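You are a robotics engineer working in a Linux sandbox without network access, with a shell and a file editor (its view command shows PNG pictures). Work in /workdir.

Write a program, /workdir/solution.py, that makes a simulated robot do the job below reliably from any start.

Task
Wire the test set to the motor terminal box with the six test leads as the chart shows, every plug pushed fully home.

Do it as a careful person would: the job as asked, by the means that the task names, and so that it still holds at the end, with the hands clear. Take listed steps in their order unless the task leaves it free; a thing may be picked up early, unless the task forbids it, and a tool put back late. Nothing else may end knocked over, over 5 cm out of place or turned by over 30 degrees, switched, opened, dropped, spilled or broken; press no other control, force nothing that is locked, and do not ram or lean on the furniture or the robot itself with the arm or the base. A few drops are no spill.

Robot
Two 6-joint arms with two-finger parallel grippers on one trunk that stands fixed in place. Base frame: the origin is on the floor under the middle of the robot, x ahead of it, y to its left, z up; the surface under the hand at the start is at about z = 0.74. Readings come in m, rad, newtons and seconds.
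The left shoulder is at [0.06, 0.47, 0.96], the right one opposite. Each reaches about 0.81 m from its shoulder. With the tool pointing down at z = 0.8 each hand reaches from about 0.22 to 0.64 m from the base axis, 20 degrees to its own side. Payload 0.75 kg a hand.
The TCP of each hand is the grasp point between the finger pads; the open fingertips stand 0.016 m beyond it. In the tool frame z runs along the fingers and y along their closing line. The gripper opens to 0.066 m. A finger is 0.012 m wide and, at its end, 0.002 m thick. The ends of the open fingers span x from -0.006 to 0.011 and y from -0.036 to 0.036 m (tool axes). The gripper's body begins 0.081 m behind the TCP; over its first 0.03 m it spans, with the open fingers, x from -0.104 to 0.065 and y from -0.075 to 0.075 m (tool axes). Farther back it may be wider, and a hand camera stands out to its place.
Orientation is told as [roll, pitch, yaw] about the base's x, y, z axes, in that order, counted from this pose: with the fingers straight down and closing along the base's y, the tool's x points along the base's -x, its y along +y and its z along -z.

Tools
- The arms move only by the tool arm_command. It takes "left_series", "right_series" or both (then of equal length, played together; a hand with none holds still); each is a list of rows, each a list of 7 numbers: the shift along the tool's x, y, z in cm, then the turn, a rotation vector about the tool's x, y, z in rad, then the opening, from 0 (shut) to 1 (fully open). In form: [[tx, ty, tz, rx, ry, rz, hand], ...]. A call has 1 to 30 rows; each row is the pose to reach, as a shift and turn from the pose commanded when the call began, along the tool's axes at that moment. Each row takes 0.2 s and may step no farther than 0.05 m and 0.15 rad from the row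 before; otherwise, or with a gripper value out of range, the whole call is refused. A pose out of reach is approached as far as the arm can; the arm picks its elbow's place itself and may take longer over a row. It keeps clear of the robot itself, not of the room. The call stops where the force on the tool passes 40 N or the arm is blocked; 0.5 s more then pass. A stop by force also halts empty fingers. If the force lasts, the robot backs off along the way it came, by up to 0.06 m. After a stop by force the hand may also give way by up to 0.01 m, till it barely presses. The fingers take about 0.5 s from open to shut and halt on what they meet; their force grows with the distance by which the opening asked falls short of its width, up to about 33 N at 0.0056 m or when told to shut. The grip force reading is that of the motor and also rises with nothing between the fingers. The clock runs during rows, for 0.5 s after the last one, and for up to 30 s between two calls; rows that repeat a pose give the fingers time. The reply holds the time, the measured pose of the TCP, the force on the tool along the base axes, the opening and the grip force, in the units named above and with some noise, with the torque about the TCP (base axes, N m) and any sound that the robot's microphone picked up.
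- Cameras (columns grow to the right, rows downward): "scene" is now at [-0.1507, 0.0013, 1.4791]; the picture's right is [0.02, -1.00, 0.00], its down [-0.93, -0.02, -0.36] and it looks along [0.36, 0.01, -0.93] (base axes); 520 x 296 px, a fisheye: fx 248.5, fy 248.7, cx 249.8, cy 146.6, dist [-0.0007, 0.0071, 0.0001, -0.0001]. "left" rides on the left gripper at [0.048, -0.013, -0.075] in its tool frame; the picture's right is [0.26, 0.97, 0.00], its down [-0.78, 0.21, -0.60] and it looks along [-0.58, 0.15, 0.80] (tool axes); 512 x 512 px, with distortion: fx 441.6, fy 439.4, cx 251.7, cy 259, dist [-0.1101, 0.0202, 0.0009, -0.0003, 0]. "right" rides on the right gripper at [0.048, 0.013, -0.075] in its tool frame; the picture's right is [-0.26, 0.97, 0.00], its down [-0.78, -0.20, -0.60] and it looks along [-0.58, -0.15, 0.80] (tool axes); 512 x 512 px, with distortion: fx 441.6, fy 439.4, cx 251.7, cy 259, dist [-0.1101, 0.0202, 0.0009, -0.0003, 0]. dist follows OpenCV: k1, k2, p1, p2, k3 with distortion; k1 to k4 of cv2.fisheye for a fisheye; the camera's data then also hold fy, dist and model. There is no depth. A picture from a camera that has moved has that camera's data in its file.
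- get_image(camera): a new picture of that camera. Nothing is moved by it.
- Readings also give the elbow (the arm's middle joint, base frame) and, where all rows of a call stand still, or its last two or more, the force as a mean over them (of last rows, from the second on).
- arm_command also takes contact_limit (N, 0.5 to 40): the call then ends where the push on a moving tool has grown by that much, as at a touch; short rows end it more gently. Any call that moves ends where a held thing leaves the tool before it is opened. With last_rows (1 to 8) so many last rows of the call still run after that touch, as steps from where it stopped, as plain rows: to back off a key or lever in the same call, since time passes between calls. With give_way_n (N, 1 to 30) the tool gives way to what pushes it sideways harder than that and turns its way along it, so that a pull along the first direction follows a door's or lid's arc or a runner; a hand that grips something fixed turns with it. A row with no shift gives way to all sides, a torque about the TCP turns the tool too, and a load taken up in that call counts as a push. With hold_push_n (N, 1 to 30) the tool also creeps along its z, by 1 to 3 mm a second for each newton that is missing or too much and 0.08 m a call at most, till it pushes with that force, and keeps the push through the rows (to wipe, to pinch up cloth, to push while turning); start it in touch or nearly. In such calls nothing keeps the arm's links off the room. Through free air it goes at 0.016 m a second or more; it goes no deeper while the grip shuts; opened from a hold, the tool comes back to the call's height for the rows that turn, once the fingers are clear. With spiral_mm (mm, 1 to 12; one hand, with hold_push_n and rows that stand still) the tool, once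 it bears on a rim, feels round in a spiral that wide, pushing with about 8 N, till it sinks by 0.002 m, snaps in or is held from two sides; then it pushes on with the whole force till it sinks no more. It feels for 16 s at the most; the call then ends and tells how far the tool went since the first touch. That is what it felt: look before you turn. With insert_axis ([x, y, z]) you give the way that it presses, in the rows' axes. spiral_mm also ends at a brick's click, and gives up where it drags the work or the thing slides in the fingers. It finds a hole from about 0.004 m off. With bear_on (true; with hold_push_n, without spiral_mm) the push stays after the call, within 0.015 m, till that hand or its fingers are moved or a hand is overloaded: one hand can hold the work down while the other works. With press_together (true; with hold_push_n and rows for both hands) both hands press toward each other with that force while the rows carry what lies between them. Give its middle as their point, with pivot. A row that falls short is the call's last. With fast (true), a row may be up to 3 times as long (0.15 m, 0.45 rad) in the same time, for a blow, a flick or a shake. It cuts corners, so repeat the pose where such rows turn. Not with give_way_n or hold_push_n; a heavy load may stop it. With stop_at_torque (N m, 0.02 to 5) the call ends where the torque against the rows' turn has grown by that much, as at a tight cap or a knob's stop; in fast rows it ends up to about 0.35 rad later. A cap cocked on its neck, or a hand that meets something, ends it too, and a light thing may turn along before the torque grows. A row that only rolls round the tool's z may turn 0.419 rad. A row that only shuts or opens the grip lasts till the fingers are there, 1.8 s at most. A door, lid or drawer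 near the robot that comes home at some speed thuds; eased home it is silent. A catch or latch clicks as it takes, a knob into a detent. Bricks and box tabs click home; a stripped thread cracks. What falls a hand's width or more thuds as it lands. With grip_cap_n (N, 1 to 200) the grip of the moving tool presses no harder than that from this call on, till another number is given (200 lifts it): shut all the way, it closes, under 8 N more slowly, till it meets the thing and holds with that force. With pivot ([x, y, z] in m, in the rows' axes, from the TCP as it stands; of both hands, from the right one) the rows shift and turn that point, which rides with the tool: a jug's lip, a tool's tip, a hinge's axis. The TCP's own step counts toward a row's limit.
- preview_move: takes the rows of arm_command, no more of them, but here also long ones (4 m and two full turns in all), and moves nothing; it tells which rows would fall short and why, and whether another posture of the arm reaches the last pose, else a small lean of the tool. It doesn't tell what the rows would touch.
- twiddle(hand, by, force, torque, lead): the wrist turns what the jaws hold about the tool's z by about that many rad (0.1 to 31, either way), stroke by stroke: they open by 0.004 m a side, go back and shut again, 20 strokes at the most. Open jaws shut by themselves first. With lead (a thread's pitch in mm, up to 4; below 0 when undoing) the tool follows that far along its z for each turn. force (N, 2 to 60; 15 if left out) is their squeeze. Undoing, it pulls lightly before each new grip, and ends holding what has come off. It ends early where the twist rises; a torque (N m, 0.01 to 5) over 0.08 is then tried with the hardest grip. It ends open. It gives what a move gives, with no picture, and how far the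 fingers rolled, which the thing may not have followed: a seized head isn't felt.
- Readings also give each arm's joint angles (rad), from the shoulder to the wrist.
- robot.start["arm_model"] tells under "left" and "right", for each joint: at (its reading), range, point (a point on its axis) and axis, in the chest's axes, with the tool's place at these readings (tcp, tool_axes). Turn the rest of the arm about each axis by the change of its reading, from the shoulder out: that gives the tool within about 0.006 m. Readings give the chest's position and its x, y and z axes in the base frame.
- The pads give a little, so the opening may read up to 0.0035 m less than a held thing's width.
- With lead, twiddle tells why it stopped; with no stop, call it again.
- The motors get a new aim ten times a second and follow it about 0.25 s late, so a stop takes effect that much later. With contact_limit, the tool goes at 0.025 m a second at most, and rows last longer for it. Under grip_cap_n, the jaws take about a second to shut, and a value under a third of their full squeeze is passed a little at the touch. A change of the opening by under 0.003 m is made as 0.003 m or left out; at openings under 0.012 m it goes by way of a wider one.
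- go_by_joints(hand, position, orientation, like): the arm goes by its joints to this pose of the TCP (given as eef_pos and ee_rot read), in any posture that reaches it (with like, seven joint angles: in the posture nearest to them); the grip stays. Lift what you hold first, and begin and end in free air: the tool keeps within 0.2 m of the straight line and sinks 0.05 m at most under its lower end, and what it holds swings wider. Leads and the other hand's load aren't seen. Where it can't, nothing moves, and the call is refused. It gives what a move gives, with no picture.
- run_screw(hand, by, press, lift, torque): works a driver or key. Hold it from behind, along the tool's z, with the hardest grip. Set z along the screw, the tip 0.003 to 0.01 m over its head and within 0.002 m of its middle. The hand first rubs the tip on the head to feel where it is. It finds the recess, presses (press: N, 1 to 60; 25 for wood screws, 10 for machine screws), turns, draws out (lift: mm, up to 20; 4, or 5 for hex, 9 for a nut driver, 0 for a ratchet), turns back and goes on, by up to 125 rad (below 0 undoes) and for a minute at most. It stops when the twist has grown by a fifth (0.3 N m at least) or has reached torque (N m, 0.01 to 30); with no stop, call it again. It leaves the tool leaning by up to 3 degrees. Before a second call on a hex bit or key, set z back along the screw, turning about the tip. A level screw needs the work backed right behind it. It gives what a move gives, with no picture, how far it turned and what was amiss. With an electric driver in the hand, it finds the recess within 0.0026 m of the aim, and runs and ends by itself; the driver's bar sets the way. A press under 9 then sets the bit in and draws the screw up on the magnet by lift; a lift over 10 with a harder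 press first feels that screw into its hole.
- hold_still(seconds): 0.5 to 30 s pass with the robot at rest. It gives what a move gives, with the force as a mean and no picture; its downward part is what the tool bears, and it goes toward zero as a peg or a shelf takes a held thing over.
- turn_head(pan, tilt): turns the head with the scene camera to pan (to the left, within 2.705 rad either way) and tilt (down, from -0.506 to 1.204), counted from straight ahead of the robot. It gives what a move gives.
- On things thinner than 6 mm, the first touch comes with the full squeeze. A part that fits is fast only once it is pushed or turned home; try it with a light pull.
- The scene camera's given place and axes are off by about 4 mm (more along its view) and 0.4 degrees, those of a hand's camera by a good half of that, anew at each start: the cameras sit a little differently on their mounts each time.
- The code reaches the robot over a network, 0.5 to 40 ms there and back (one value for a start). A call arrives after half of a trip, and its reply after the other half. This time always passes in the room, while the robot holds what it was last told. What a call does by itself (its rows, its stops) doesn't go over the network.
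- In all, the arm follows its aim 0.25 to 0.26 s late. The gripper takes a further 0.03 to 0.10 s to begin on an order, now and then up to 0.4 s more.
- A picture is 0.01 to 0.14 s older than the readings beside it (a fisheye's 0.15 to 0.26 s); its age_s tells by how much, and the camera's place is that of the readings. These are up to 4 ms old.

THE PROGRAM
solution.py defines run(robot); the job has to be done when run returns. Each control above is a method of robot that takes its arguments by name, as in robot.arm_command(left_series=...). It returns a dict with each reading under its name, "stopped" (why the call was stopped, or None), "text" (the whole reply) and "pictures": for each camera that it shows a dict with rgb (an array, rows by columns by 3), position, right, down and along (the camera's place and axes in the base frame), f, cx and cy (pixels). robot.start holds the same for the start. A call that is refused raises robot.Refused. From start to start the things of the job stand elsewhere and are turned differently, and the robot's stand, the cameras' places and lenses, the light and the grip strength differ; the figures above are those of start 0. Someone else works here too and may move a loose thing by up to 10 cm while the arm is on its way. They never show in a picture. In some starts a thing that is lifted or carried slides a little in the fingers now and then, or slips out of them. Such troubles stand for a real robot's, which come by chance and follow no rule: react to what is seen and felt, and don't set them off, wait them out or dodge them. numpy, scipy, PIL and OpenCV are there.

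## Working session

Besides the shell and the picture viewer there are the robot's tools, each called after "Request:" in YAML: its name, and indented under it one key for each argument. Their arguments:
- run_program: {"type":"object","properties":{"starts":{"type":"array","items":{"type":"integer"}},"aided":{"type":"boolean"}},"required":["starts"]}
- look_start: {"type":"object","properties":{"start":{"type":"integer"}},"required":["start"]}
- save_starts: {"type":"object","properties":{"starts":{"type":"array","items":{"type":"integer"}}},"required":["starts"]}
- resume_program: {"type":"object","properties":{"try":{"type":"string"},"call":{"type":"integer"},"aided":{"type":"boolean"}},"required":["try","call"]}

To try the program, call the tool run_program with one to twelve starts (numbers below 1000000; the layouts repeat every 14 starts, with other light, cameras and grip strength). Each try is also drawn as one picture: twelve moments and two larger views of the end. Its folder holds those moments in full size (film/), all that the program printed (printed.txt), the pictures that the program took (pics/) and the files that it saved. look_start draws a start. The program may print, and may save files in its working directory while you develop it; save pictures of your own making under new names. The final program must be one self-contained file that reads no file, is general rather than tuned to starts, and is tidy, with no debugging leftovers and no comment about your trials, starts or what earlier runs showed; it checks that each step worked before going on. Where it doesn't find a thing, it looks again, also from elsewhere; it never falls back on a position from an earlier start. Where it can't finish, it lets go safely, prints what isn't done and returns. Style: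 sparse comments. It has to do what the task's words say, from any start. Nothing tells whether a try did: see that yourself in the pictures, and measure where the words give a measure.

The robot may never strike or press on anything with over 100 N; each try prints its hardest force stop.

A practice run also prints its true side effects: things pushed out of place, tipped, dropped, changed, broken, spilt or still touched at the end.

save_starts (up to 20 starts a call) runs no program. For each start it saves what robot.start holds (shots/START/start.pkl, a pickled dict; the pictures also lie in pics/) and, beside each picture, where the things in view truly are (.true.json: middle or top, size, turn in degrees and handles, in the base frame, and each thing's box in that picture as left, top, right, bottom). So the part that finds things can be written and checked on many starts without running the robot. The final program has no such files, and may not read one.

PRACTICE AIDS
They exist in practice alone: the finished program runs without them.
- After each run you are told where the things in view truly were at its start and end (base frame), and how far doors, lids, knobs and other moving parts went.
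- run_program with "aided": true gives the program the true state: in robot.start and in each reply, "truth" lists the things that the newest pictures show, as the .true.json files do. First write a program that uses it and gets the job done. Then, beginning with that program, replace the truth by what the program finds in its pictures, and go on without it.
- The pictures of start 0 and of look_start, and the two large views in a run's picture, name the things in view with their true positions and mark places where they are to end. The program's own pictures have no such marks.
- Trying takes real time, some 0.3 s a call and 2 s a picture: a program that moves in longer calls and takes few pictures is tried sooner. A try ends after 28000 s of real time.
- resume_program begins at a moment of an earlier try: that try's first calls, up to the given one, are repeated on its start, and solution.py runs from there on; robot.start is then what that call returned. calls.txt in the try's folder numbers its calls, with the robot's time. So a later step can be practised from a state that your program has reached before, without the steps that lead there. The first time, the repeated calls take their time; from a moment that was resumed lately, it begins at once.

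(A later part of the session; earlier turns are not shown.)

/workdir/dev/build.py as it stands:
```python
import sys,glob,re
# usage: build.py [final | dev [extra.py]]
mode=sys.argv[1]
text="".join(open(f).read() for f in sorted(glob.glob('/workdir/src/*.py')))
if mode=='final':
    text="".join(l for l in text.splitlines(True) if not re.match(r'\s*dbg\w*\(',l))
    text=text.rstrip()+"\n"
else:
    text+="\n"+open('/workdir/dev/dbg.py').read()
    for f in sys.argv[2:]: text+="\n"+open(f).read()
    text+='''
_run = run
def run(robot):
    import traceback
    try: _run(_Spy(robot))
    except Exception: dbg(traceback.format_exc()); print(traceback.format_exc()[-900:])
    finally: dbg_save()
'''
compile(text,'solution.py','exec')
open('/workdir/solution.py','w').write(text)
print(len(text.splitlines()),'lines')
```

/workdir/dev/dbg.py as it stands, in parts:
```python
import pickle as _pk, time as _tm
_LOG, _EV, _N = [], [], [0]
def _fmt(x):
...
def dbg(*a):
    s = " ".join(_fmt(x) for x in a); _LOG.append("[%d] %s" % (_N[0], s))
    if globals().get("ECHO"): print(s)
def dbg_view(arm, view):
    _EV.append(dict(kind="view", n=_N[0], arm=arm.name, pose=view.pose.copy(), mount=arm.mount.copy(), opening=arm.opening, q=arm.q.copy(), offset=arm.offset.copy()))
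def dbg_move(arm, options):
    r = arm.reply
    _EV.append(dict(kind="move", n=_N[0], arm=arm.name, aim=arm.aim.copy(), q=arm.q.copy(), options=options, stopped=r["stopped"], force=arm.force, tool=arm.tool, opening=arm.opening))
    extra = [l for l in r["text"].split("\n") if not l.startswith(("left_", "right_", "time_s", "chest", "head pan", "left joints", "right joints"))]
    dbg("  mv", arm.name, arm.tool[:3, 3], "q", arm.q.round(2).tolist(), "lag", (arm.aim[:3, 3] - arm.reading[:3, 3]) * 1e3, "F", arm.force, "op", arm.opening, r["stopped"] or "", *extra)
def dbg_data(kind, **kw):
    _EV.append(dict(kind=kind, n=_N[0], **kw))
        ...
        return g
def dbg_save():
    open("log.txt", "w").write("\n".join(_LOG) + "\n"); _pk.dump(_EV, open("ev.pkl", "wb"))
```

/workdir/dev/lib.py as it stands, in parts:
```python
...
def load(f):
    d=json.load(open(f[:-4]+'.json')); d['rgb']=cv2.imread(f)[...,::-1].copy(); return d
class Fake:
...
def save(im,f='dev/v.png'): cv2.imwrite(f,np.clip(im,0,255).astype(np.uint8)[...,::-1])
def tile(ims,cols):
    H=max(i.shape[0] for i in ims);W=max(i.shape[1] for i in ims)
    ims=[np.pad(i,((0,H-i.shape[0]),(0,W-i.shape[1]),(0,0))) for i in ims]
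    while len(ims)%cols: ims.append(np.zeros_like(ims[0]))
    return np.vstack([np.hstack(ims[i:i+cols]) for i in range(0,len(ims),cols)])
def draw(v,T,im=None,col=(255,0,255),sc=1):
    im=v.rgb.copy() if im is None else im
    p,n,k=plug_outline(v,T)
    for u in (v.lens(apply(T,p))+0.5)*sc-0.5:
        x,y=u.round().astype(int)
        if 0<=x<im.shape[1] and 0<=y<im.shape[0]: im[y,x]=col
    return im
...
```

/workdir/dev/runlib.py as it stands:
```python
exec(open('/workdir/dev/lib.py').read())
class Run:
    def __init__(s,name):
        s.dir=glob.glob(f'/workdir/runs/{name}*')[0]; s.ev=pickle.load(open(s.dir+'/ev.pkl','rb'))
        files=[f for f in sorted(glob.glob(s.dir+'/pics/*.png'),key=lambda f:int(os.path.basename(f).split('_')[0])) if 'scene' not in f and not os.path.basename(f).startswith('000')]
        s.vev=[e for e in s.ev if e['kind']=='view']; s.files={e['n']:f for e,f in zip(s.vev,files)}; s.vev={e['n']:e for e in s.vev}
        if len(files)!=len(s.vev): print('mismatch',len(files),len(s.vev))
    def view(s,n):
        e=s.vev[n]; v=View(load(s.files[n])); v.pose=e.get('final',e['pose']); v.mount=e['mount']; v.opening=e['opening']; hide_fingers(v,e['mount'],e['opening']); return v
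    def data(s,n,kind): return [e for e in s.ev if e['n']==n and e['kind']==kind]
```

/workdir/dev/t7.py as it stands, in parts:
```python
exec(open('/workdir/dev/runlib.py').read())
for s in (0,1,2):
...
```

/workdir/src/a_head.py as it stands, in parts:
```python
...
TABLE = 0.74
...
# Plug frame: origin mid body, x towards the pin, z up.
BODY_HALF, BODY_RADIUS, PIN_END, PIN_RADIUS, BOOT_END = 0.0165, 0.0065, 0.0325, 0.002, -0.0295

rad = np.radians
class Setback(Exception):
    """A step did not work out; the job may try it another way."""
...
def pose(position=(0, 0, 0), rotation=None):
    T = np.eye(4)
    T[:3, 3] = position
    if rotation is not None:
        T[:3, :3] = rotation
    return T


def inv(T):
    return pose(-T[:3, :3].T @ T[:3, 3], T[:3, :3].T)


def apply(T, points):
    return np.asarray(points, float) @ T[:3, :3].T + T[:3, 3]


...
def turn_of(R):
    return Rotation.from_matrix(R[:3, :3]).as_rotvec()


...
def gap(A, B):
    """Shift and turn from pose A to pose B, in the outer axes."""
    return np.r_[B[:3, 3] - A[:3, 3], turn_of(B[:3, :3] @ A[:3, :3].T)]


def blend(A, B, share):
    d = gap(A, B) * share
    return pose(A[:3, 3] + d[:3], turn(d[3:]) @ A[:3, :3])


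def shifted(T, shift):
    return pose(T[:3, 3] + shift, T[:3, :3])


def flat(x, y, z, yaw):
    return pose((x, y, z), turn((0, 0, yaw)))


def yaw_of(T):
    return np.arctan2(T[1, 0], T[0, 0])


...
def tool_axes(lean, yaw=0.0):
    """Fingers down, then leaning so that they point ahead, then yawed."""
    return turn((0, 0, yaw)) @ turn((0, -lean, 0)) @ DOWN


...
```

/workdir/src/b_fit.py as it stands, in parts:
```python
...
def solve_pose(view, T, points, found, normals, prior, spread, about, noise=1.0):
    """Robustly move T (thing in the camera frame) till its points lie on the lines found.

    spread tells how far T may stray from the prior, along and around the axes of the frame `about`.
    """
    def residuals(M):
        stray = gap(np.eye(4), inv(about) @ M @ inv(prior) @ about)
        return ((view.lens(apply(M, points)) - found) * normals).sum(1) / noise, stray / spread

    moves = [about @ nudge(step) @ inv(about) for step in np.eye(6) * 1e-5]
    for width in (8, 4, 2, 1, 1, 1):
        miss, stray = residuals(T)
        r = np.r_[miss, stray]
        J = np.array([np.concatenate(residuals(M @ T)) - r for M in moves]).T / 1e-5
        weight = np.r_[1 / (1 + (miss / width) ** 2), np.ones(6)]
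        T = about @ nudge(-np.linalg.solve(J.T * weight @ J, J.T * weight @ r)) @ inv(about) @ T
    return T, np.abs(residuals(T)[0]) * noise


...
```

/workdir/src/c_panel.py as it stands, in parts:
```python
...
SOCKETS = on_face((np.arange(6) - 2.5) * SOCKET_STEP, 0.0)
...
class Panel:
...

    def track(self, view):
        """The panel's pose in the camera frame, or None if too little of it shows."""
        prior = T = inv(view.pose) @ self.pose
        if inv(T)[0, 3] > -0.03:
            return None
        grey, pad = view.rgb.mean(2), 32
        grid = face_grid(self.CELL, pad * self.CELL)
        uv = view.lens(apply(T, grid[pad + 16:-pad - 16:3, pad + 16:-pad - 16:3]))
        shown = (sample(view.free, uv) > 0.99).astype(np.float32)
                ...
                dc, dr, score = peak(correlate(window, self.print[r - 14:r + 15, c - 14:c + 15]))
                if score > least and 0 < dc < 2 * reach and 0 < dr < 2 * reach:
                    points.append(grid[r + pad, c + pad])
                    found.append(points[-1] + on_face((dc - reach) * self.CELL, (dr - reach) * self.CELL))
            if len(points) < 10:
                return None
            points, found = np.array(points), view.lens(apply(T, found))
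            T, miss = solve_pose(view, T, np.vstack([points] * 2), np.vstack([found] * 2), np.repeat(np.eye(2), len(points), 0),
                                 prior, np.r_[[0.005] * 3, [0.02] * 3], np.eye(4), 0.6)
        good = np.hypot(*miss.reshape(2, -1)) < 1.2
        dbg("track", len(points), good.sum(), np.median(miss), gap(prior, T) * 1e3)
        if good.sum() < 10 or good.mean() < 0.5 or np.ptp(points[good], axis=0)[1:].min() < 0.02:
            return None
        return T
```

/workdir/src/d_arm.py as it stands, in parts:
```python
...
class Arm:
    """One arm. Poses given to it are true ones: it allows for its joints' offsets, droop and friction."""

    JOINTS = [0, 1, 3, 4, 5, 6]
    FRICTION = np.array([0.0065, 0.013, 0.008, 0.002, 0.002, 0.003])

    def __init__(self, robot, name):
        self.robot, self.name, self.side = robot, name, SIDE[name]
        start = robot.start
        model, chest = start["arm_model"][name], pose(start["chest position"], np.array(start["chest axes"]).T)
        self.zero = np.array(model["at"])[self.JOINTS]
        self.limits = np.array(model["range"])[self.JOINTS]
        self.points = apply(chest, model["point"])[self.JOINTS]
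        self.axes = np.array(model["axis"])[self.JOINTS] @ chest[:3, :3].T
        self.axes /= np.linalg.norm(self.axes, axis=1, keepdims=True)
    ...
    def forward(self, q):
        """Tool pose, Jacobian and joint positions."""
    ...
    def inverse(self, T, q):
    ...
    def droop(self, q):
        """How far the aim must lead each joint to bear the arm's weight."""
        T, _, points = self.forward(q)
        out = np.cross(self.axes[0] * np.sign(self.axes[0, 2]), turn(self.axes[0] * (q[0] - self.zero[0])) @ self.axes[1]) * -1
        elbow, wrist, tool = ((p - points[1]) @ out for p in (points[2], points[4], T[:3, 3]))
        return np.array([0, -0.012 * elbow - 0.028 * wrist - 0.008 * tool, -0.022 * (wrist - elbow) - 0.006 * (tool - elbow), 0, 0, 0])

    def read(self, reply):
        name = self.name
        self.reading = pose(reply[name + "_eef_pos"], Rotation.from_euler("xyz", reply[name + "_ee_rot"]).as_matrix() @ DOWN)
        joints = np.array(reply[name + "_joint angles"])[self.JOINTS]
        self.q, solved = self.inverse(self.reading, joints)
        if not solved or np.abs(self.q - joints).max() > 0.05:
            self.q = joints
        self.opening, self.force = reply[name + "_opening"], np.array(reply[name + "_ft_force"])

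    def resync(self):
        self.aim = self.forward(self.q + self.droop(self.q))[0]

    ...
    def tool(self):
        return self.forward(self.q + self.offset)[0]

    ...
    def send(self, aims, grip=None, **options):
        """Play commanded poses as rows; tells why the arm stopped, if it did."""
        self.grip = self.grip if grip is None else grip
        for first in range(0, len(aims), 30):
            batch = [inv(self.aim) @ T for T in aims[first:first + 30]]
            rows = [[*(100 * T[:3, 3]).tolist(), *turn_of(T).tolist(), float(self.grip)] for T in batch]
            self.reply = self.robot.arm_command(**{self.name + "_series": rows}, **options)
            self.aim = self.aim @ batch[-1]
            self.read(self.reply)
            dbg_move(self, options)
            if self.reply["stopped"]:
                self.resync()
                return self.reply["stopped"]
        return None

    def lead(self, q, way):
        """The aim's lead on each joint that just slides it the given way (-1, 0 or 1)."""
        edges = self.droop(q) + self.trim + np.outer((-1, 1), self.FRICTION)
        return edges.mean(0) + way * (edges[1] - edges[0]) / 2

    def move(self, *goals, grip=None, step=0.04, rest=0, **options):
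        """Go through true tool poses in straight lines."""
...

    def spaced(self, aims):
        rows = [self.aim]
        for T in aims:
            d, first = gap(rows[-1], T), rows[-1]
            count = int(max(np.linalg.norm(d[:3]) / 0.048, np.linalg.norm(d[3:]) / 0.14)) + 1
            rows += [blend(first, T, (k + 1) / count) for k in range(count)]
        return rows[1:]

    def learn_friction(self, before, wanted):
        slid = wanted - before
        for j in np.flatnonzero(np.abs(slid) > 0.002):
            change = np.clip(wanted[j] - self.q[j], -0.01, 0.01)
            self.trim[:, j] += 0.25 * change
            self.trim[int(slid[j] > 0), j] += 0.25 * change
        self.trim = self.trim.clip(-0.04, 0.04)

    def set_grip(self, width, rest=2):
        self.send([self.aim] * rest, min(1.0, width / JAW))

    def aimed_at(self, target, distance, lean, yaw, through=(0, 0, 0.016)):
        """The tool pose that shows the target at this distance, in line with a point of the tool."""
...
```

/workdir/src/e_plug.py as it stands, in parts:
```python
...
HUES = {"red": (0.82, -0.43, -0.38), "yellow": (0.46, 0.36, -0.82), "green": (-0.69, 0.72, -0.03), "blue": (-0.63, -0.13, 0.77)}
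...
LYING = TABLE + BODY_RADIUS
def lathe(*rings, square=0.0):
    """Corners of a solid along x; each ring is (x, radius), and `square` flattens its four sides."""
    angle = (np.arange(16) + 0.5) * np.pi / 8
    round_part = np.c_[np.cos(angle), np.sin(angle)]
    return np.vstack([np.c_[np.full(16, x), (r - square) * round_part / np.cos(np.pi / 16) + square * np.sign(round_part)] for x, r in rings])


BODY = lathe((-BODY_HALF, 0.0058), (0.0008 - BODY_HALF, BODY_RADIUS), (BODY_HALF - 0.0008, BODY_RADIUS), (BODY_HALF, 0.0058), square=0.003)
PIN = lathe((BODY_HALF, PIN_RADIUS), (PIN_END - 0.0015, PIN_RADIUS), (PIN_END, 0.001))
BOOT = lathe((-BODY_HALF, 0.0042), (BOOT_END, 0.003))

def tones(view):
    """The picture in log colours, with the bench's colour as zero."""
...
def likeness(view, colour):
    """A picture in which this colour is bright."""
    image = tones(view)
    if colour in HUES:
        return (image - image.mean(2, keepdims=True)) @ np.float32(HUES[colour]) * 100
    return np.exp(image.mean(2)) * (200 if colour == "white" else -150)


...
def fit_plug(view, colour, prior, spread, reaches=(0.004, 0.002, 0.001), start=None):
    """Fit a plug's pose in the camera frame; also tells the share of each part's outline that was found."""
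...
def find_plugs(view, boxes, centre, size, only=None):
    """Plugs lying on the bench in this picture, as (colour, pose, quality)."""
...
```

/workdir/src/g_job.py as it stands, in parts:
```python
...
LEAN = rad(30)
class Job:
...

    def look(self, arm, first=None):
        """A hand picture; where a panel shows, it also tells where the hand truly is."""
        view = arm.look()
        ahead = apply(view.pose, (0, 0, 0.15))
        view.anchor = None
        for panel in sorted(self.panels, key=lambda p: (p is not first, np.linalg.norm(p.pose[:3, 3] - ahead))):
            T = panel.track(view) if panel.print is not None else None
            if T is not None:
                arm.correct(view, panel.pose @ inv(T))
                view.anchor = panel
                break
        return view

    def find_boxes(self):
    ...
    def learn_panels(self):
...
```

```bash
cd /workdir; python - <<'EOF'
import re
s=open('src/a_head.py').read()
s=s.replace("= 0.0165, 0.0065, 0.0325, 0.002, -0.0295","= 0.016, 0.0064, 0.033, 0.0017, -0.0285")
open('src/a_head.py','w').write(s)
s=open('src/e_plug.py').read()
s=s.replace("BODY = lathe((-BODY_HALF, 0.0058), (0.0008 - BODY_HALF, BODY_RADIUS), (BODY_HALF - 0.0008, BODY_RADIUS), (BODY_HALF, 0.0058), square=0.003)","BODY = lathe((-BODY_HALF, 0.0054), (0.001 - BODY_HALF, BODY_RADIUS), (BODY_HALF - 0.001, BODY_RADIUS), (BODY_HALF, 0.0054), square=0.00225)")
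s=s.replace("(PIN_END - 0.0015, PIN_RADIUS), (PIN_END, 0.001))","(PIN_END - 0.0013, PIN_RADIUS), (PIN_END, 0.0009))")
s=s.replace("(-BODY_HALF, 0.0042), (BOOT_END, 0.003)","(-BODY_HALF, 0.00415), (BOOT_END, 0.0025)")
s=s.replace('''    image = tones(view)
    if colour in HUES:
        return (image - image.mean(2, keepdims=True)) @ np.float32(HUES[colour]) * 100
    return np.exp(image.mean(2)) * (200 if colour == "white" else -150)''','''    if colour in HUES:
        return (view.rgb - view.rgb.mean(2, keepdims=True)) @ np.float32(HUES[colour])
    return view.rgb.mean(2) * (1 if colour == "white" else -1)''')
open('src/e_plug.py','w').write(s)
s=open('dev/dbg.py').read()
s=s.replace('''_EV.append(dict(kind="view", n=_N[0], arm=arm.name, pose''','''_VIEWS.append((len(_EV), view)); _EV.append(dict(kind="view", n=_N[0], arm=arm.name, pose''')
s=s.replace("_LOG, _EV, _N = [], [], [0]","_LOG, _EV, _N, _VIEWS = [], [], [0], []")
s=s.replace('''def dbg_view(arm, view):
''','''def _flush():
    while _VIEWS:
        k, v = _VIEWS.pop(); _EV[k]["final"] = v.pose.copy()
def dbg_view(arm, view):
    _flush()
''')
s=s.replace('''def dbg_save():
''','''def dbg_save():
    _flush()
''')
s=s.replace('''arm.tool[:3, 3], "q"''','''arm.tool[:3, 3] * 1e3, "q"''').replace('"chest", "head pan"','"chest", "head pan"')
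open('dev/dbg.py','w').write(s)
EOF
cat > dev/e3.py <<'EOF'
def run(robot):
    job=Job(robot); job.find_boxes(); job.learn_panels()
    arm=job.arms[0]; P=job.panels[0]; B=[p.pose for p in job.panels]
    arm.move(arm.aimed_at(np.array([0.48,0.10,TABLE]),0.2,rad(10),rad(-10)),rest=2)
    v=job.look(arm)
    F=find_plugs(v,B,(0.47,0.1),0.25,'red')
    T=max(F,key=lambda f:f[1][1,3])[1]
    def grasp_of(T):
        G=flat(T[0,3],T[1,3],LYING,yaw_of(T))
        return G@pose((-0.0045,0,0.0112),tool_axes(LEAN))
    for up in (0.04,0.02):
        arm.move(shifted(grasp_of(T),(0,0,up)),grip=0.45,rest=3)
        v=job.look(arm)
        prior=inv(v.pose)@flat(T[0,3],T[1,3],LYING,yaw_of(T))
        C,h,s=fit_plug(v,'red',prior,np.array([0.006,0.006,0.001,0.01,0.02,0.2]))
        T=v.pose@C; dbg('plug',T[:3,3],np.degrees(yaw_of(T)),h,s)
    G=grasp_of(T)
    arm.move(shifted(G,(0,0,-0.003)),rest=2,step=0.01)
    arm.set_grip(0,4)
    held=inv(G)@flat(T[0,3],T[1,3],LYING,yaw_of(T))
    arm.move(shifted(G,(-0.01,0,0.05)),rest=2,step=0.02)
    S=SOCKETS[2]
    st={'held':held}
    def see(tag):
        v=job.look(arm,P)
        C,h,s=fit_plug(v,'red',inv(arm.mount)@st['held'],np.array([0.004,0.001,0.003,0.03,0.15,0.04]))
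        st['held']=arm.mount@C; dbg_data('fit',T=C)
        rel=inv(P.pose)@v.pose@C
        tip=apply(rel,(PIN_END,0,0))-S
        qa=arm.inverse(arm.aim,arm.q)[0]
        dbg('##',tag,'tip',tip*1e3,np.degrees(turn_of(rel)),'held',gap(held,st['held'])*1e3,'lag',(qa-arm.q)*1e3,'off',arm.offset*1e3,'F',arm.force,np.array(arm.reply['left_torque']))
        return tip,rel
    see('lift')
    def goal(g): return P.pose@pose(S-(PIN_END+g,0,0))@inv(st['held'])
    arm.move(goal(0.03),rest=2,step=0.03); see('30')
    arm.move(goal(0.02),rest=2,step=0.02); see('20')
    for g in (14,10,7,5,3,1.5,0,-2,-4,-6):
        qa=arm.inverse(arm.aim,arm.q)[0]
        dq=arm.inverse(goal(g*1e-3),arm.q+arm.offset)[0]-arm.q-arm.offset
        if g<=-2:
            dq=np.linalg.solve(arm.forward(arm.q)[1],np.r_[P.pose[:3,0]*0.002,0,0,0])
        dbg('dq',dq*1e3)
        arm.send([arm.forward(qa+dq)[0]]*3); see(str(g))
    for k in range(6):
        qa=arm.inverse(arm.aim,arm.q)[0]
        dq=np.linalg.solve(arm.forward(arm.q)[1],np.r_[P.pose[:3,0]*0.003,0,0,0])
        arm.send([arm.forward(qa+dq)[0]]*3); see('push')
    arm.resync(); arm.set_grip(0.026,3)
    v=job.look(arm,P)
EOF
python dev/build.py dev dev/e3.py
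```

```text
889 lines
```

Request:
run_program:
  starts: [0]

```text
start 0: the program ran to its end; ended at 63 s after 66 calls; force stops 0; side effects: none; picture: runs/006_start0/film.png
truly, at the start (base frame, m): blue test lead middle [0.419, 0.464, 0.743]; blue plug middle [0.51, 0.356, 0.746], turned -126.0 degrees; white test lead middle [0.389, 0.308, 0.743]; white plug middle [0.515, 0.254, 0.746], turned -128.0 degrees; white plug middle [0.474, 0.2, 0.746], turned -127.0 degrees; red test lead middle [0.358, 0.106, 0.743]; red plug middle [0.498, 0.088, 0.746], turned -111.0 degrees; red plug middle [0.474, 0.025, 0.746], turned -111.0 degrees; black test lead middle [0.294, -0.044, 0.743]; black plug middle [0.43, -0.025, 0.746], turned -96.0 degrees; black plug middle [0.423, -0.092, 0.746], turned -96.0 degrees; yellow test lead middle [0.36, -0.27, 0.743]; yellow plug middle [0.468, -0.179, 0.746], turned -64.0 degrees; yellow plug middle [0.498, -0.24, 0.746], turned -64.0 degrees; green test lead middle [0.387, -0.379, 0.743]; green plug middle [0.503, -0.306, 0.746], turned -72.0 degrees
truly, at the end (base frame, m): blue test lead middle [0.419, 0.464, 0.743]; white test lead middle [0.389, 0.308, 0.743]; white plug middle [0.515, 0.254, 0.746], turned -128.0 degrees; red test lead middle [0.367, 0.116, 0.755]; red plug middle [0.522, 0.154, 0.795], turned -89.0 degrees; black test lead middle [0.294, -0.044, 0.743]; yellow test lead middle [0.36, -0.27, 0.743]; yellow plug middle [0.468, -0.179, 0.746], turned -64.0 degrees; yellow plug middle [0.498, -0.24, 0.746], turned -64.0 degrees; green test lead middle [0.387, -0.379, 0.743]; green plug middle [0.503, -0.306, 0.746], turned -72.0 degrees; green plug middle [0.524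, -0.371, 0.746], turned -72.0 degrees; hook-up chart middle [0.803, 0.213, 0.923], turned -91.0 degrees
```

```bash
cd /workdir; grep "##\|plug\| dq" runs/006_start0/log.txt | cut -c1-260; grep -i "click\|sound\|stop" runs/006_start0/log.txt | cut -c1-250
```

```text
[22] plug [0.4939 0.0909 0.7468] -20.89 [1.  1.  0.8] [1.  1.  0.1]
[24] plug [0.494  0.0908 0.7466] -20.98 [1. 1. 1.] [1. 1. 1.]
[28] ## lift tip [-24.9 -72.6  -5.1] [  1.1  -0.  -22.5] held [ 0.1  0.2  0.6 -4.  -8.5 29.7] lag [  8.  -33.1 -13.8   4.   13.2  -4.7] off [-15.5  -5.9   4.9  57.2 -16.5 -15.1] F [ 6.9 -6.9 -4.3] [-0.09 -0.08  0.06]
[30] ## 30 tip [-30.   -0.1  -1.6] [0.8902 0.8062 0.3015] held [  0.3   0.   -0.  -19.6   7.6  37.7] lag [ -7.  -34.1  -3.4   0.9   2.2  -1.9] off [-15.6  -7.1   8.   53.5 -21.9 -10.4] F [ 4.8 -5.5 -5.1] [-0.06  0.04 -0.09]
[32] ## 20 tip [-19.3   0.7  -2. ] [ 0.386  -0.8498 -0.2368] held [  0.1   0.1   0.5 -19.5 -10.5  43.3] lag [ -4.8  -9.7 -14.7  -7.8  -5.5  -1.6] off [-14.8  -6.5   8.9  48.  -23.3  -5.8] F [-4.7  4.   1.3] [0.05 0.   0.15]
[32] dq [-12.3   5.9 -29.2  54.   13.3 -56.6]
[34] ## 14 tip [-14.8   0.2  -0.2] [0.5745 0.2464 0.0766] held [  0.2   0.1   0.2 -29.5   1.1  42.2] lag [ -6.8  -8.3 -22.4  11.6   1.1 -16.7] off [-14.4  -6.6   9.1  47.9 -23.4  -5.5] F [-5.5  4.2  0.9] [-0.1  -0.06  0.  ]
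[34] dq [ -9.1   5.1  -8.2   3.6 -12.   -8.2]
[36] ## 10 tip [-8.8  0.4  0.5] [-0.  -1.4 -0. ] held [ -0.2   0.2   1.  -27.3 -22.5  46.3] lag [ -4.7  -9.1 -17.5   0.4  -2.7  -8.1] off [-12.7  -6.9  12.5  36.6 -25.3   6.4] F [-5.3  5.2  2.9] [ 0.04 -0.04  0.08]
[36] dq [ -8.7   6.8 -25.2  61.1  19.8 -64.2]
[38] ## 7 tip [-7.4 -1.3 -0.9] [-0.2  1.2 -0.3] held [  0.1   0.1   0.4 -32.2  -7.   44.1] lag [ -2.7  -9.1 -20.   -5.3   8.2   1.9] off [-14.5  -6.6   9.7  49.9 -23.5  -7.7] F [-6.6  5.7  2. ] [-0.09 -0.1   0.02]
[38] dq [  2.6   1.2   5.9 -48.4  -7.1  47.5]
[40] ## 5 tip [-1.9  1.8  1.6] [ 0.4713 -0.9208  0.2449] held [ -0.    0.1   0.6 -33.3 -13.5  46.2] lag [ -0.4 -11.2 -13.7   5.8   1.5  -5.3] off [-13.6  -7.1  11.5  42.3 -24.5   0.2] F [-1.1  2.   2.8] [0.1  0.07 0.02]
[40] dq [ -3.4   2.   -6.   38.8  -1.2 -36.1]
[42] ## 3 tip [-5.2 -0.6 -1.5] [0.7682 0.4919 0.2144] held [  0.1   0.1   0.5 -45.1 -15.2  49.8] lag [ -3.6 -13.4 -12.6  -0.5  -3.8  -4.2] off [-15.1  -7.    9.5  51.9 -22.9 -10.2] F [-6.9  5.3  1.5] [-0.08 -0.05 -0.02]
[42] dq [ -8.7  -2.8   4.3  -2.9 -20.9  -1.9]
[44] ## 1.5 tip [-2.  -3.3 -0.8] [-0.6006  0.458  -0.4603] held [ -0.3   0.3   1.3 -37.   -6.   50. ] lag [ -6.9 -15.9  -9.1   1.3  -1.2  -6.8] off [-15.9  -6.5   8.   56.2 -22.3 -14.8] F [ 0.1 -1.8  0.6] [0.07 0.02 0.08]
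[44] dq [  1.6  -0.3   1.3 -25.1   8.9  24.5]
[46] ## 0 tip [-15.6 -10.9   3. ] [-0.2011 -0.7234 -0.1234] held [ -3.   -0.1   2.1 -40.8 -15.7  48.7] lag [ -4.6 -16.2  -8.9  -2.    8.6  -0.3] off [-15.7  -6.4   8.   53.9 -22.4 -12.8] F [ 1.  -1.9  1. ] [-0.04  0.04 -0.05]
[46] dq [-3.   3.8 -7.5  4.5  1.5 -7.5]
[48] ## -2 tip [-13.3  -0.2   8.8] [-8.7  3.8  0.4] held [-10.1   8.8   7.6  87.1  66.4 -32.4] lag [ -4.1 -13.1 -15.8  -0.1   6.4  -4.4] off [-13.4  -6.9  10.8  42.6 -23.6  -0.2] F [-4.3  4.2  2.2] [-0.15 -0.05  0.04]
[48] dq [-2.9  3.8 -7.5  4.4  1.5 -7.5]
[50] ## -4 tip [-12.   -0.9   8.8] [-8.6  3.8  0.2] held [-10.1   8.8   7.6  87.1  66.4 -32.4] lag [ -5.6 -12.9 -16.1   0.1   6.   -3.4] off [-13.   -7.2  11.4  41.5 -24.    1.1] F [-6.4  4.2  2. ] [-0.03 -0.04  0.  ]
[50] dq [-2.9  3.8 -7.5  4.4  1.5 -7.4]
[52] ## -6 tip [-10.9  -1.    8.8] [-8.7  3.8  0.2] held [-10.1   8.8   7.6  87.1  66.4 -32.4] lag [ -7.1 -11.4 -19.1   1.2   7.3  -5.6] off [-13.5  -7.5  11.6  43.4 -23.6  -0.9] F [-6.3  6.   1.9] [-0.07 -0.1   0.  ]
[54] ## push tip [-9.5 -1.2  8.8] [-8.6  4.1  0.1] held [-10.1   8.8   7.6  87.1  66.4 -32.4] lag [-10.3  -8.4 -24.4   2.3   5.7  -9.4] off [-15.3  -6.6   8.4  53.  -22.3 -11.5] F [-8.8  5.9  2.9] [-0.09 -0.11  0.06]
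[56] ## push tip [-8.  -1.3  8.8] [-8.5  4.4  0.2] held [-10.1   8.8   7.6  87.1  66.4 -32.4] lag [-13.   -7.4 -24.   -2.   -1.1  -7.4] off [-15.8  -7.1   9.1  54.  -22.8 -13. ] F [-11.3   7.9   3.7] [-0.09 -0.12  0.04]
[58] ## push tip [-4.4 -1.3  8.7] [-8.5  4.3  0.2] held [-10.1   8.8   7.6  87.1  66.4 -32.4] lag [-12.2  -8.9 -22.1  -0.7  -0.5  -8.4] off [-15.7  -7.5  10.1  53.7 -23.7 -12.4] F [-11.2   7.    3.2] [-0.03 -0.12  0.06]
[60] ## push tip [-3.1 -1.5  8.6] [-8.5  4.2  0.2] held [-10.1   8.8   7.6  87.1  66.4 -32.4] lag [-14.2  -8.3 -23.1  -3.3  -3.3  -7.9] off [-14.3  -9.3  14.7  44.9 -26.7  -3.1] F [-13.3   9.1   5.7] [-0.12 -0.17  0.1 ]
[62] ## push tip [-2.6 -1.7  8.3] [-8.2  4.5  0.2] held [-10.1   8.8   7.6  87.1  66.4 -32.4] lag [-17.7  -6.1 -26.2  -6.7  -9.7  -5.7] off [-14.   -9.6  15.2  44.3 -27.1  -2.3] F [-18.1  10.7   7.2] [-0.07 -0.16  0.02]
[64] ## push tip [-2.4 -1.9  8. ] [-8.   4.8  0.1] held [-10.1   8.8   7.6  87.1  66.4 -32.4] lag [-21.5  -3.7 -29.6 -11.9 -15.6  -0.8] off [-14.2 -10.5  16.8  43.4 -28.   -1.5] F [-23.1  13.    9.9] [-0.04 -0.17  0.06]
```

```bash
cd /workdir; python - <<'EOF'
s=open('dev/lib.py').read()
s=s.replace("if 0<=x<im.shape[1] and 0<=y<im.shape[0]: im[y,x]=col","if 0<=x<im.shape[1] and 0<=y<im.shape[0]: im[y:y+2,x:x+2]=col")
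open('dev/lib.py','w').write(s)
exec(open('/workdir/dev/runlib.py').read())
R=Run('006'); out=[]
T0=R.data(42,'fit')[0]['T']
for n in (40,42,44,46,48,52,56,58,60,62,64,66):
    v=R.view(n); d=R.data(n,'fit'); im=v.rgb.copy()
    im=cv2.resize(im,None,fx=2,fy=2,interpolation=cv2.INTER_CUBIC)
    if d and n<50: draw(v,d[0]['T'],im,(0,255,0),2)
    out.append(np.ascontiguousarray(im[::-1,::-1][400:850,330:700])); cv2.putText(out[-1],str(n),(5,20),0,0.7,(255,0,255),2)
save(tile(out,4))
EOF
```

```text
(no output)
```

View /workdir/dev/v.png

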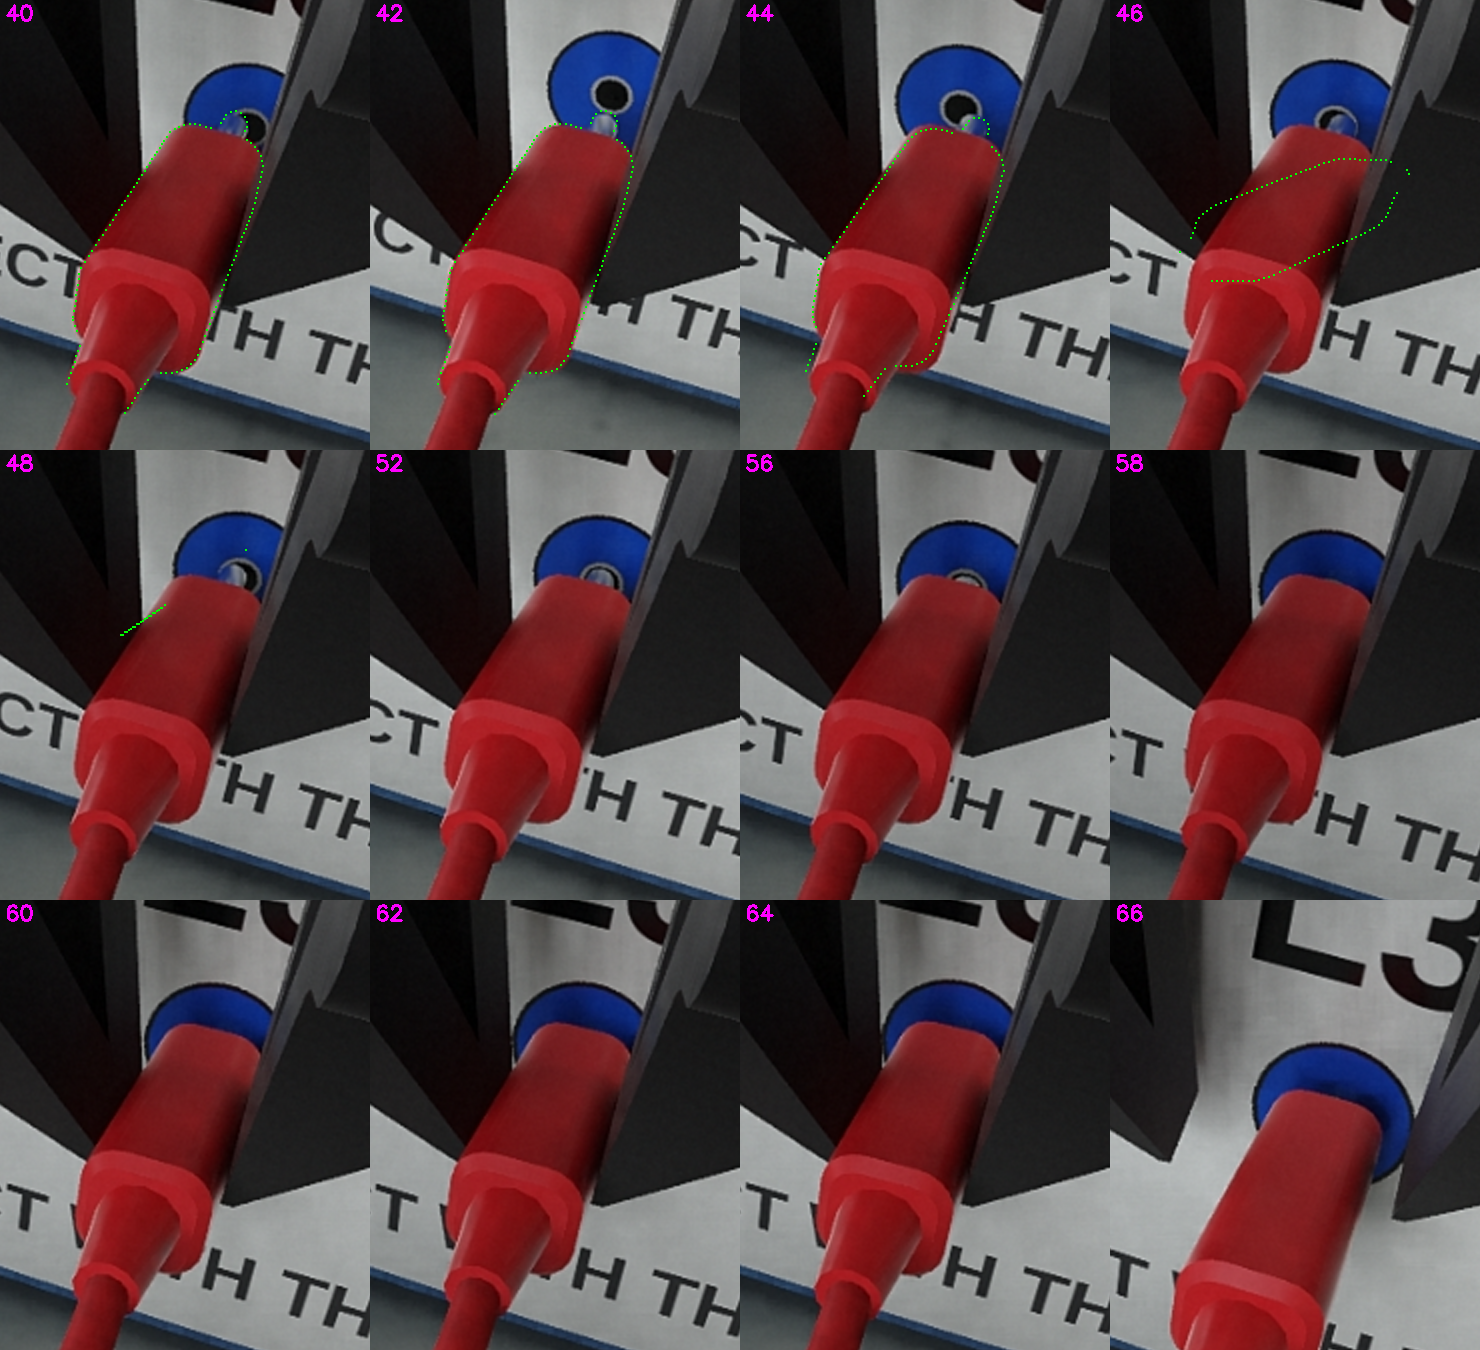

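```bash
cd /workdir; python - <<'EOF'
exec(open('/workdir/dev/runlib.py').read())
import re
R=Run('006'); a=Arm(Fake(0),'left')
for n in (40,42,44,46): T=R.data(n,'fit')[0]['T']; print(n,np.abs(T[:3,:3]@T[:3,:3].T-np.eye(3)).max())
L=[l for l in open(R.dir+'/log.txt') if '##' in l]
X=[];Y=[]
for l in L[2:]:
    n=int(l[1:l.index(']')]); e=R.data(n-1,'move')[0]
    M=np.array(re.findall(r'\[([^\[\]]*)\]',l)[-1].split(),float)
    qa=a.inverse(e['aim'],e['q'])[0]; J=a.forward(e['q'])[1]
    tau=-J.T@np.r_[e['force'],M]; X.append(qa-e['q']); Y.append(tau); print(n,((qa-e['q'])*1e3).round(1),tau.round(2))
X,Y=np.array(X),np.array(Y)
for j in range(6): print(j,np.polyfit(X[:,j],Y[:,j],1),np.corrcoef(X[:,j],Y[:,j])[0,1], a.droop(e['q'])[j])
print(J.round(3))
EOF
```

```text
40 6.521723807739743e-05
42 0.0024086126033662225
44 0.08492666545529304
46 0.8033912524382602
32 [ -5.5 -10.  -12.5  -8.  -10.2  -2.5] [ 0.34 -0.3  -1.89 -0.34 -1.05 -0.1 ]
34 [ -7.2  -8.1 -20.5   9.8  -2.8 -15.4] [ 0.04 -0.46 -2.1  -0.36 -0.93 -0.05]
36 [ -4.9  -8.5 -17.6   0.4  -4.   -7.9] [ 0.64  0.41 -1.78 -0.17 -1.22 -0.05]
38 [ -3.   -9.2 -19.6  -4.4   7.3   1.1] [ 0.39 -0.13 -2.38 -0.29 -1.28 -0.06]
40 [ -1.1 -10.7 -12.8   7.   -1.4  -7.1] [ 0.55  1.06 -0.02  0.13 -0.46  0.03]
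42 [ -4.3 -14.1 -11.2   1.8  -5.8  -7.7] [ 0.09 -0.43 -2.55 -0.37 -1.25 -0.02]
44 [ -6.8 -16.3  -7.3  -0.7  -3.7  -5.1] [-0.68  0.46  0.59 -0.05  0.27 -0.03]
46 [ -5.2 -16.7  -6.7  -2.5   3.6  -0.1] [-0.57  0.85  1.03  0.06  0.49  0.02]
48 [ -4.7 -12.9 -14.5   0.1   2.6  -5. ] [ 0.53  0.41 -1.32 -0.2  -0.83 -0.11]
50 [ -6.7 -12.4 -15.    0.1   2.6  -5. ] [-0.17 -0.01 -2.01 -0.31 -1.03 -0.02]
52 [ -8.1 -11.3 -18.    1.8   4.4  -6.6] [ 0.66 -0.17 -2.38 -0.23 -1.32 -0.03]
54 [-10.9  -9.4 -21.4   1.9   1.6  -9.6] [-0.11  0.12 -2.66 -0.45 -1.42 -0.1 ]
56 [-12.8  -7.5 -23.2  -0.8  -2.7  -8.2] [-0.02  0.09 -3.53 -0.53 -1.91 -0.08]
58 [-12.6  -9.7 -19.4  -1.6  -4.9  -8.6] [-0.35 -0.12 -3.46 -0.55 -1.82 -0.07]
60 [-14.8  -7.8 -23.6  -1.5  -5.7 -11.3] [-0.02  0.9  -3.6  -0.57 -2.19 -0.15]
62 [-18.7  -6.8 -24.2  -5.9 -13.4  -7.5] [-0.9   0.98 -4.78 -0.78 -2.76 -0.05]
64 [-22.1  -3.7 -29.5  -9.5 -17.   -3.1] [-1.42  1.64 -5.78 -1.   -3.48 -0.07]
0 [74.1627  0.5933] 0.7293079714589923 0.0
1 [46.4844  0.7901] 0.2626150532557189 -0.02052621243789482
2 [255.3867   2.1912] 0.9027535028565141 -0.007225874045726206
3 [30.4567 -0.3317] 0.5120006724454096 0.0
4 [93.8406 -1.033 ] 0.62173081237642 0.0
5 [ 2.7226 -0.0375] 0.23681076281534197 0.0
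[[-0.319 -0.114 -0.261 -0.093 -0.067 -0.   ]
 [-0.453  0.102  0.234 -0.045  0.184  0.   ]
 [-0.    -0.55  -0.317 -0.053 -0.04  -0.   ]
 [ 0.     0.668  0.668 -0.6    0.8   -0.498]
 [ 0.     0.744  0.744  0.539  0.39   0.005]
 [-1.     0.     0.     0.591  0.457  0.867]]
```

```bash
cd /workdir; python - <<'EOF'
s=open('src/b_fit.py').read()
s=s.replace("    moves = [about @","    T, prior, about = (tidy(M) for M in (T, prior, about))\n    moves = [about @")
open('src/b_fit.py','w').write(s)
s=open('src/a_head.py').read()
s=s.replace('''def inv(T):''','''def tidy(T):
    return pose(T[:3, 3], Rotation.from_matrix(T[:3, :3]).as_matrix())


def inv(T):''')
open('src/a_head.py','w').write(s)
s=open('src/d_arm.py').read()
s=s.replace("self.aim = self.aim @ batch[-1]","self.aim = tidy(self.aim @ batch[-1])")
open('src/d_arm.py','w').write(s)
EOF
cat > dev/t7.py <<'EOF'
exec(open('/workdir/dev/runlib.py').read())
def fit(a,data,tag):
  for mode in ('ls','full','three'):
    A=[];b=[]
    for qa,q,F in data:
        J=a.forward(q)[1]
        M={'ls':lambda:np.linalg.solve(J[:3]@J[:3].T,J[:3]),'full':lambda:np.linalg.inv(J.T)[:3],'three':lambda:np.c_[np.linalg.inv(J[:3,:3].T),np.zeros((3,3))]}[mode]()
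        A.append(np.c_[-M*(qa-q-a.droop(q)),M[:,:3]]); b.append(F)
    A=np.vstack(A); b=np.concatenate(b); c=np.linalg.lstsq(A,b,rcond=None)[0]
    print(tag,mode,c.round(1),'rms',np.std(A@c-b).round(2),'of',np.std(b).round(2))
for s in (0,1):
  L=pickle.load(open(glob.glob(f'runs/004_start{s}/*.pkl')[0],'rb'))
  for h in ('left',):
    a=Arm(Fake(s),h); data=[]
    for name,kw,cmd,r in L:
        if name!='arm_command': continue
        a.read(r); data.append((a.inverse(pose(*cmd[h]),a.q)[0],a.q,np.array(r.get(h+'_mean force',r[h+'_ft_force']))))
    fit(a,data,(s,h))
R=Run('006'); a=Arm(Fake(0),'left')
fit(a,[(a.inverse(e['aim'],e['q'])[0],e['q'],e['force']) for e in R.ev if e['kind']=='move' and 31<=e['n']<=63],'006')
EOF
python dev/t7.py
```

```text
(0, 'left') ls [    43.7    129.9    131.7     93.9    136.5 -79998.4      0.1      0.3     -0.6] rms 1.77 of 3.11
(0, 'left') full [ 40.2 113.4  66.9 -38.2 -79.6  -3.    0.    0.3  -0.2] rms 1.57 of 3.11
(0, 'left') three [ 47.1 107.6  73.7   0.   -0.    0.    0.1   0.2  -0.3] rms 1.83 of 3.11
(1, 'left') ls [     47.3     137.4     181.6     141.8     213.  -121613.        0.1       0.2      -0.4] rms 1.43 of 3.17
(1, 'left') full [ 30.7 119.9  91.4 -71.3 -79.2   2.1   0.    0.1  -0.1] rms 1.31 of 3.17
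(1, 'left') three [ 41.  111.  113.3   0.    0.    0.    0.1   0.2  -0.1] rms 1.69 of 3.17
006 ls [     72.       10.      337.4     286.4     172.3 -306721.9      -0.7      -0.4      -0.4] rms 1.32 of 7.15
006 full [122.3 289.8 111.8 -49.  -13.6   8.2  -0.5   1.1  -0.3] rms 1.8 of 7.15
006 three [ 89.9  46.5 259.7   0.    0.    0.   -0.7   0.2  -0.3] rms 1.87 of 7.15
```

```bash
cd /workdir; python - <<'EOF'
s=open('src/d_arm.py').read()
s=s.replace('''    FRICTION = np.array([0.0065, 0.013, 0.008, 0.002, 0.002, 0.003])
''','''    FRICTION = np.array([0.0065, 0.013, 0.008, 0.002, 0.002, 0.003])
    STIFFNESS = np.array([90.0, 200.0, 240.0, 70.0, 110.0, 50.0])
''')
s=s.replace('''    def spaced(self, aims):''','''    def creep(self, goal, push=(0, 0, 0), learn=True):
        """A short, exact step that also bears on something with the given force."""
        q, solved = self.inverse(goal, self.q + self.offset)
        if not solved:
            raise Setback(f"the {self.name} hand cannot reach {goal[:3, 3].round(2)}")
        before, q = self.q, q - self.offset
        strain = self.forward(q)[1][:3].T @ push / self.STIFFNESS
        aim = self.forward(q + self.lead(q, np.clip((q - before) / 0.001, -1, 1)) + strain)[0]
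        stopped = self.send(self.spaced([blend(self.aim, aim, 0.5), aim]) + [aim] * 2)
        if learn and not stopped:
            self.learn_friction(before, q, 0.8)
        return stopped

    def spaced(self, aims):''')
s=s.replace('''    def learn_friction(self, before, wanted):
        slid = wanted - before
        for j in np.flatnonzero(np.abs(slid) > 0.002):
            change = np.clip(wanted[j] - self.q[j], -0.01, 0.01)
            self.trim[:, j] += 0.25 * change
            self.trim[int(slid[j] > 0), j] += 0.25 * change
''','''    def learn_friction(self, before, wanted, gain=0.5):
        slid = wanted - before
        for j in np.flatnonzero(np.abs(slid) > 0.001):
            change = gain * np.clip(wanted[j] - self.q[j], -0.01, 0.01)
            self.trim[:, j] += 0.3 * change
            self.trim[int(slid[j] > 0), j] += 0.7 * change
''')
s=s.replace('''self.opening, self.force = reply[name + "_opening"], np.array(reply[name + "_ft_force"])''','''self.opening = reply[name + "_opening"]
        self.force = np.array(reply.get(name + "_mean force", reply[name + "_ft_force"]))''')
open('src/d_arm.py','w').write(s)
s=open('src/c_panel.py').read()
s=s.replace("def track(self, view):","def track(self, view, doubt=0.02):").replace("np.r_[[0.005] * 3, [0.02] * 3], np.eye(4), 0.6)","np.r_[[0.005] * 3, [doubt] * 3], np.eye(4), 0.6)")
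open('src/c_panel.py','w').write(s)
s=open('src/g_job.py').read()
s=s.replace("def look(self, arm, first=None):","def look(self, arm, first=None, doubt=0.02):").replace("panel.track(view) if","panel.track(view, doubt) if")
open('src/g_job.py','w').write(s)
s=open('dev/e3.py').read()
s=s[:s.index("    def goal(g)")].replace("def see(tag):","def see(tag,doubt=0.004):").replace("v=job.look(arm,P)","v=job.look(arm,P,doubt)").replace("see('lift')","see('lift',0.02)").replace(",'off',arm.offset*1e3","")
s+='''    def goal(g): return P.pose@pose(S-(PIN_END+g,0,0))@inv(st['held'])
    ax=P.pose[:3,0]
    arm.move(goal(0.035),rest=2,step=0.03); see('35',0.02)
    arm.move(goal(0.025),rest=2,step=0.02); tip,rel=see('25')
    Rt=goal(0)[:3,:3]
    def at(g): return pose(apply(P.pose,S-(g,0,0))-Rt@apply(st['held'],(PIN_END,0,0)),Rt)
    for g in (19,13,8,4,1,-2,-5):
        arm.creep(at(g*1e-3),learn=g>0); tip,rel=see(str(g))
    for f in (3,6,9,12,15,18,21,24,27):
        arm.creep(shifted(arm.tool,ax*0.002),ax*f,learn=False); tip,rel=see('F%d'%f)
    arm.creep(shifted(arm.tool,ax*0.0),ax*8,learn=False); see('relax')
    A0=arm.aim.copy()
    for k in range(3):
        for sg in (1,-1,0):
            arm.send([shifted(A0,np.eye(3)[k]*sg*0.006)]*4); dbg('## probe',k,sg,arm.force,arm.reading[:3,3]*1e3)
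    arm.creep(arm.tool,learn=False); see('rest')
    arm.set_grip(0.026,3)
    see('open')
'''
open('dev/e3.py','w').write(s)
EOF
python dev/build.py dev dev/e3.py
```

```text
911 lines
```

Request:
run_program:
  starts: [0]

```text
start 0: the program ran to its end; ended at 79 s after 79 calls; force stops 0; side effects: none; picture: runs/007_start0/film.png
truly, at the start (base frame, m): blue test lead middle [0.419, 0.464, 0.743]; blue plug middle [0.51, 0.356, 0.746], turned -126.0 degrees; white test lead middle [0.389, 0.308, 0.743]; white plug middle [0.515, 0.254, 0.746], turned -128.0 degrees; white plug middle [0.474, 0.2, 0.746], turned -127.0 degrees; red test lead middle [0.358, 0.106, 0.743]; red plug middle [0.498, 0.088, 0.746], turned -111.0 degrees; red plug middle [0.474, 0.025, 0.746], turned -111.0 degrees; black test lead middle [0.294, -0.044, 0.743]; black plug middle [0.43, -0.025, 0.746], turned -96.0 degrees; black plug middle [0.423, -0.092, 0.746], turned -96.0 degrees; yellow test lead middle [0.36, -0.27, 0.743]; yellow plug middle [0.468, -0.179, 0.746], turned -64.0 degrees; yellow plug middle [0.498, -0.24, 0.746], turned -64.0 degrees; green test lead middle [0.387, -0.379, 0.743]; green plug middle [0.503, -0.306, 0.746], turned -72.0 degrees
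truly, at the end (base frame, m): blue test lead middle [0.419, 0.464, 0.743]; white test lead middle [0.389, 0.308, 0.743]; white plug middle [0.515, 0.254, 0.746], turned -128.0 degrees; white plug middle [0.474, 0.2, 0.746], turned -127.0 degrees; red test lead middle [0.37, 0.118, 0.755]; red plug middle [0.527, 0.154, 0.795], turned -90.0 degrees; black test lead middle [0.294, -0.044, 0.743]; yellow test lead middle [0.36, -0.27, 0.743]; yellow plug middle [0.468, -0.179, 0.746], turned -64.0 degrees; yellow plug middle [0.498, -0.24, 0.746], turned -64.0 degrees; green test lead middle [0.387, -0.379, 0.743]; green plug middle [0.503, -0.306, 0.746], turned -72.0 degrees; green plug middle [0.524, -0.371, 0.746], turned -72.0 degrees; hook-up chart middle [0.803, 0.213, 0.923], turned -91.0 degrees
```

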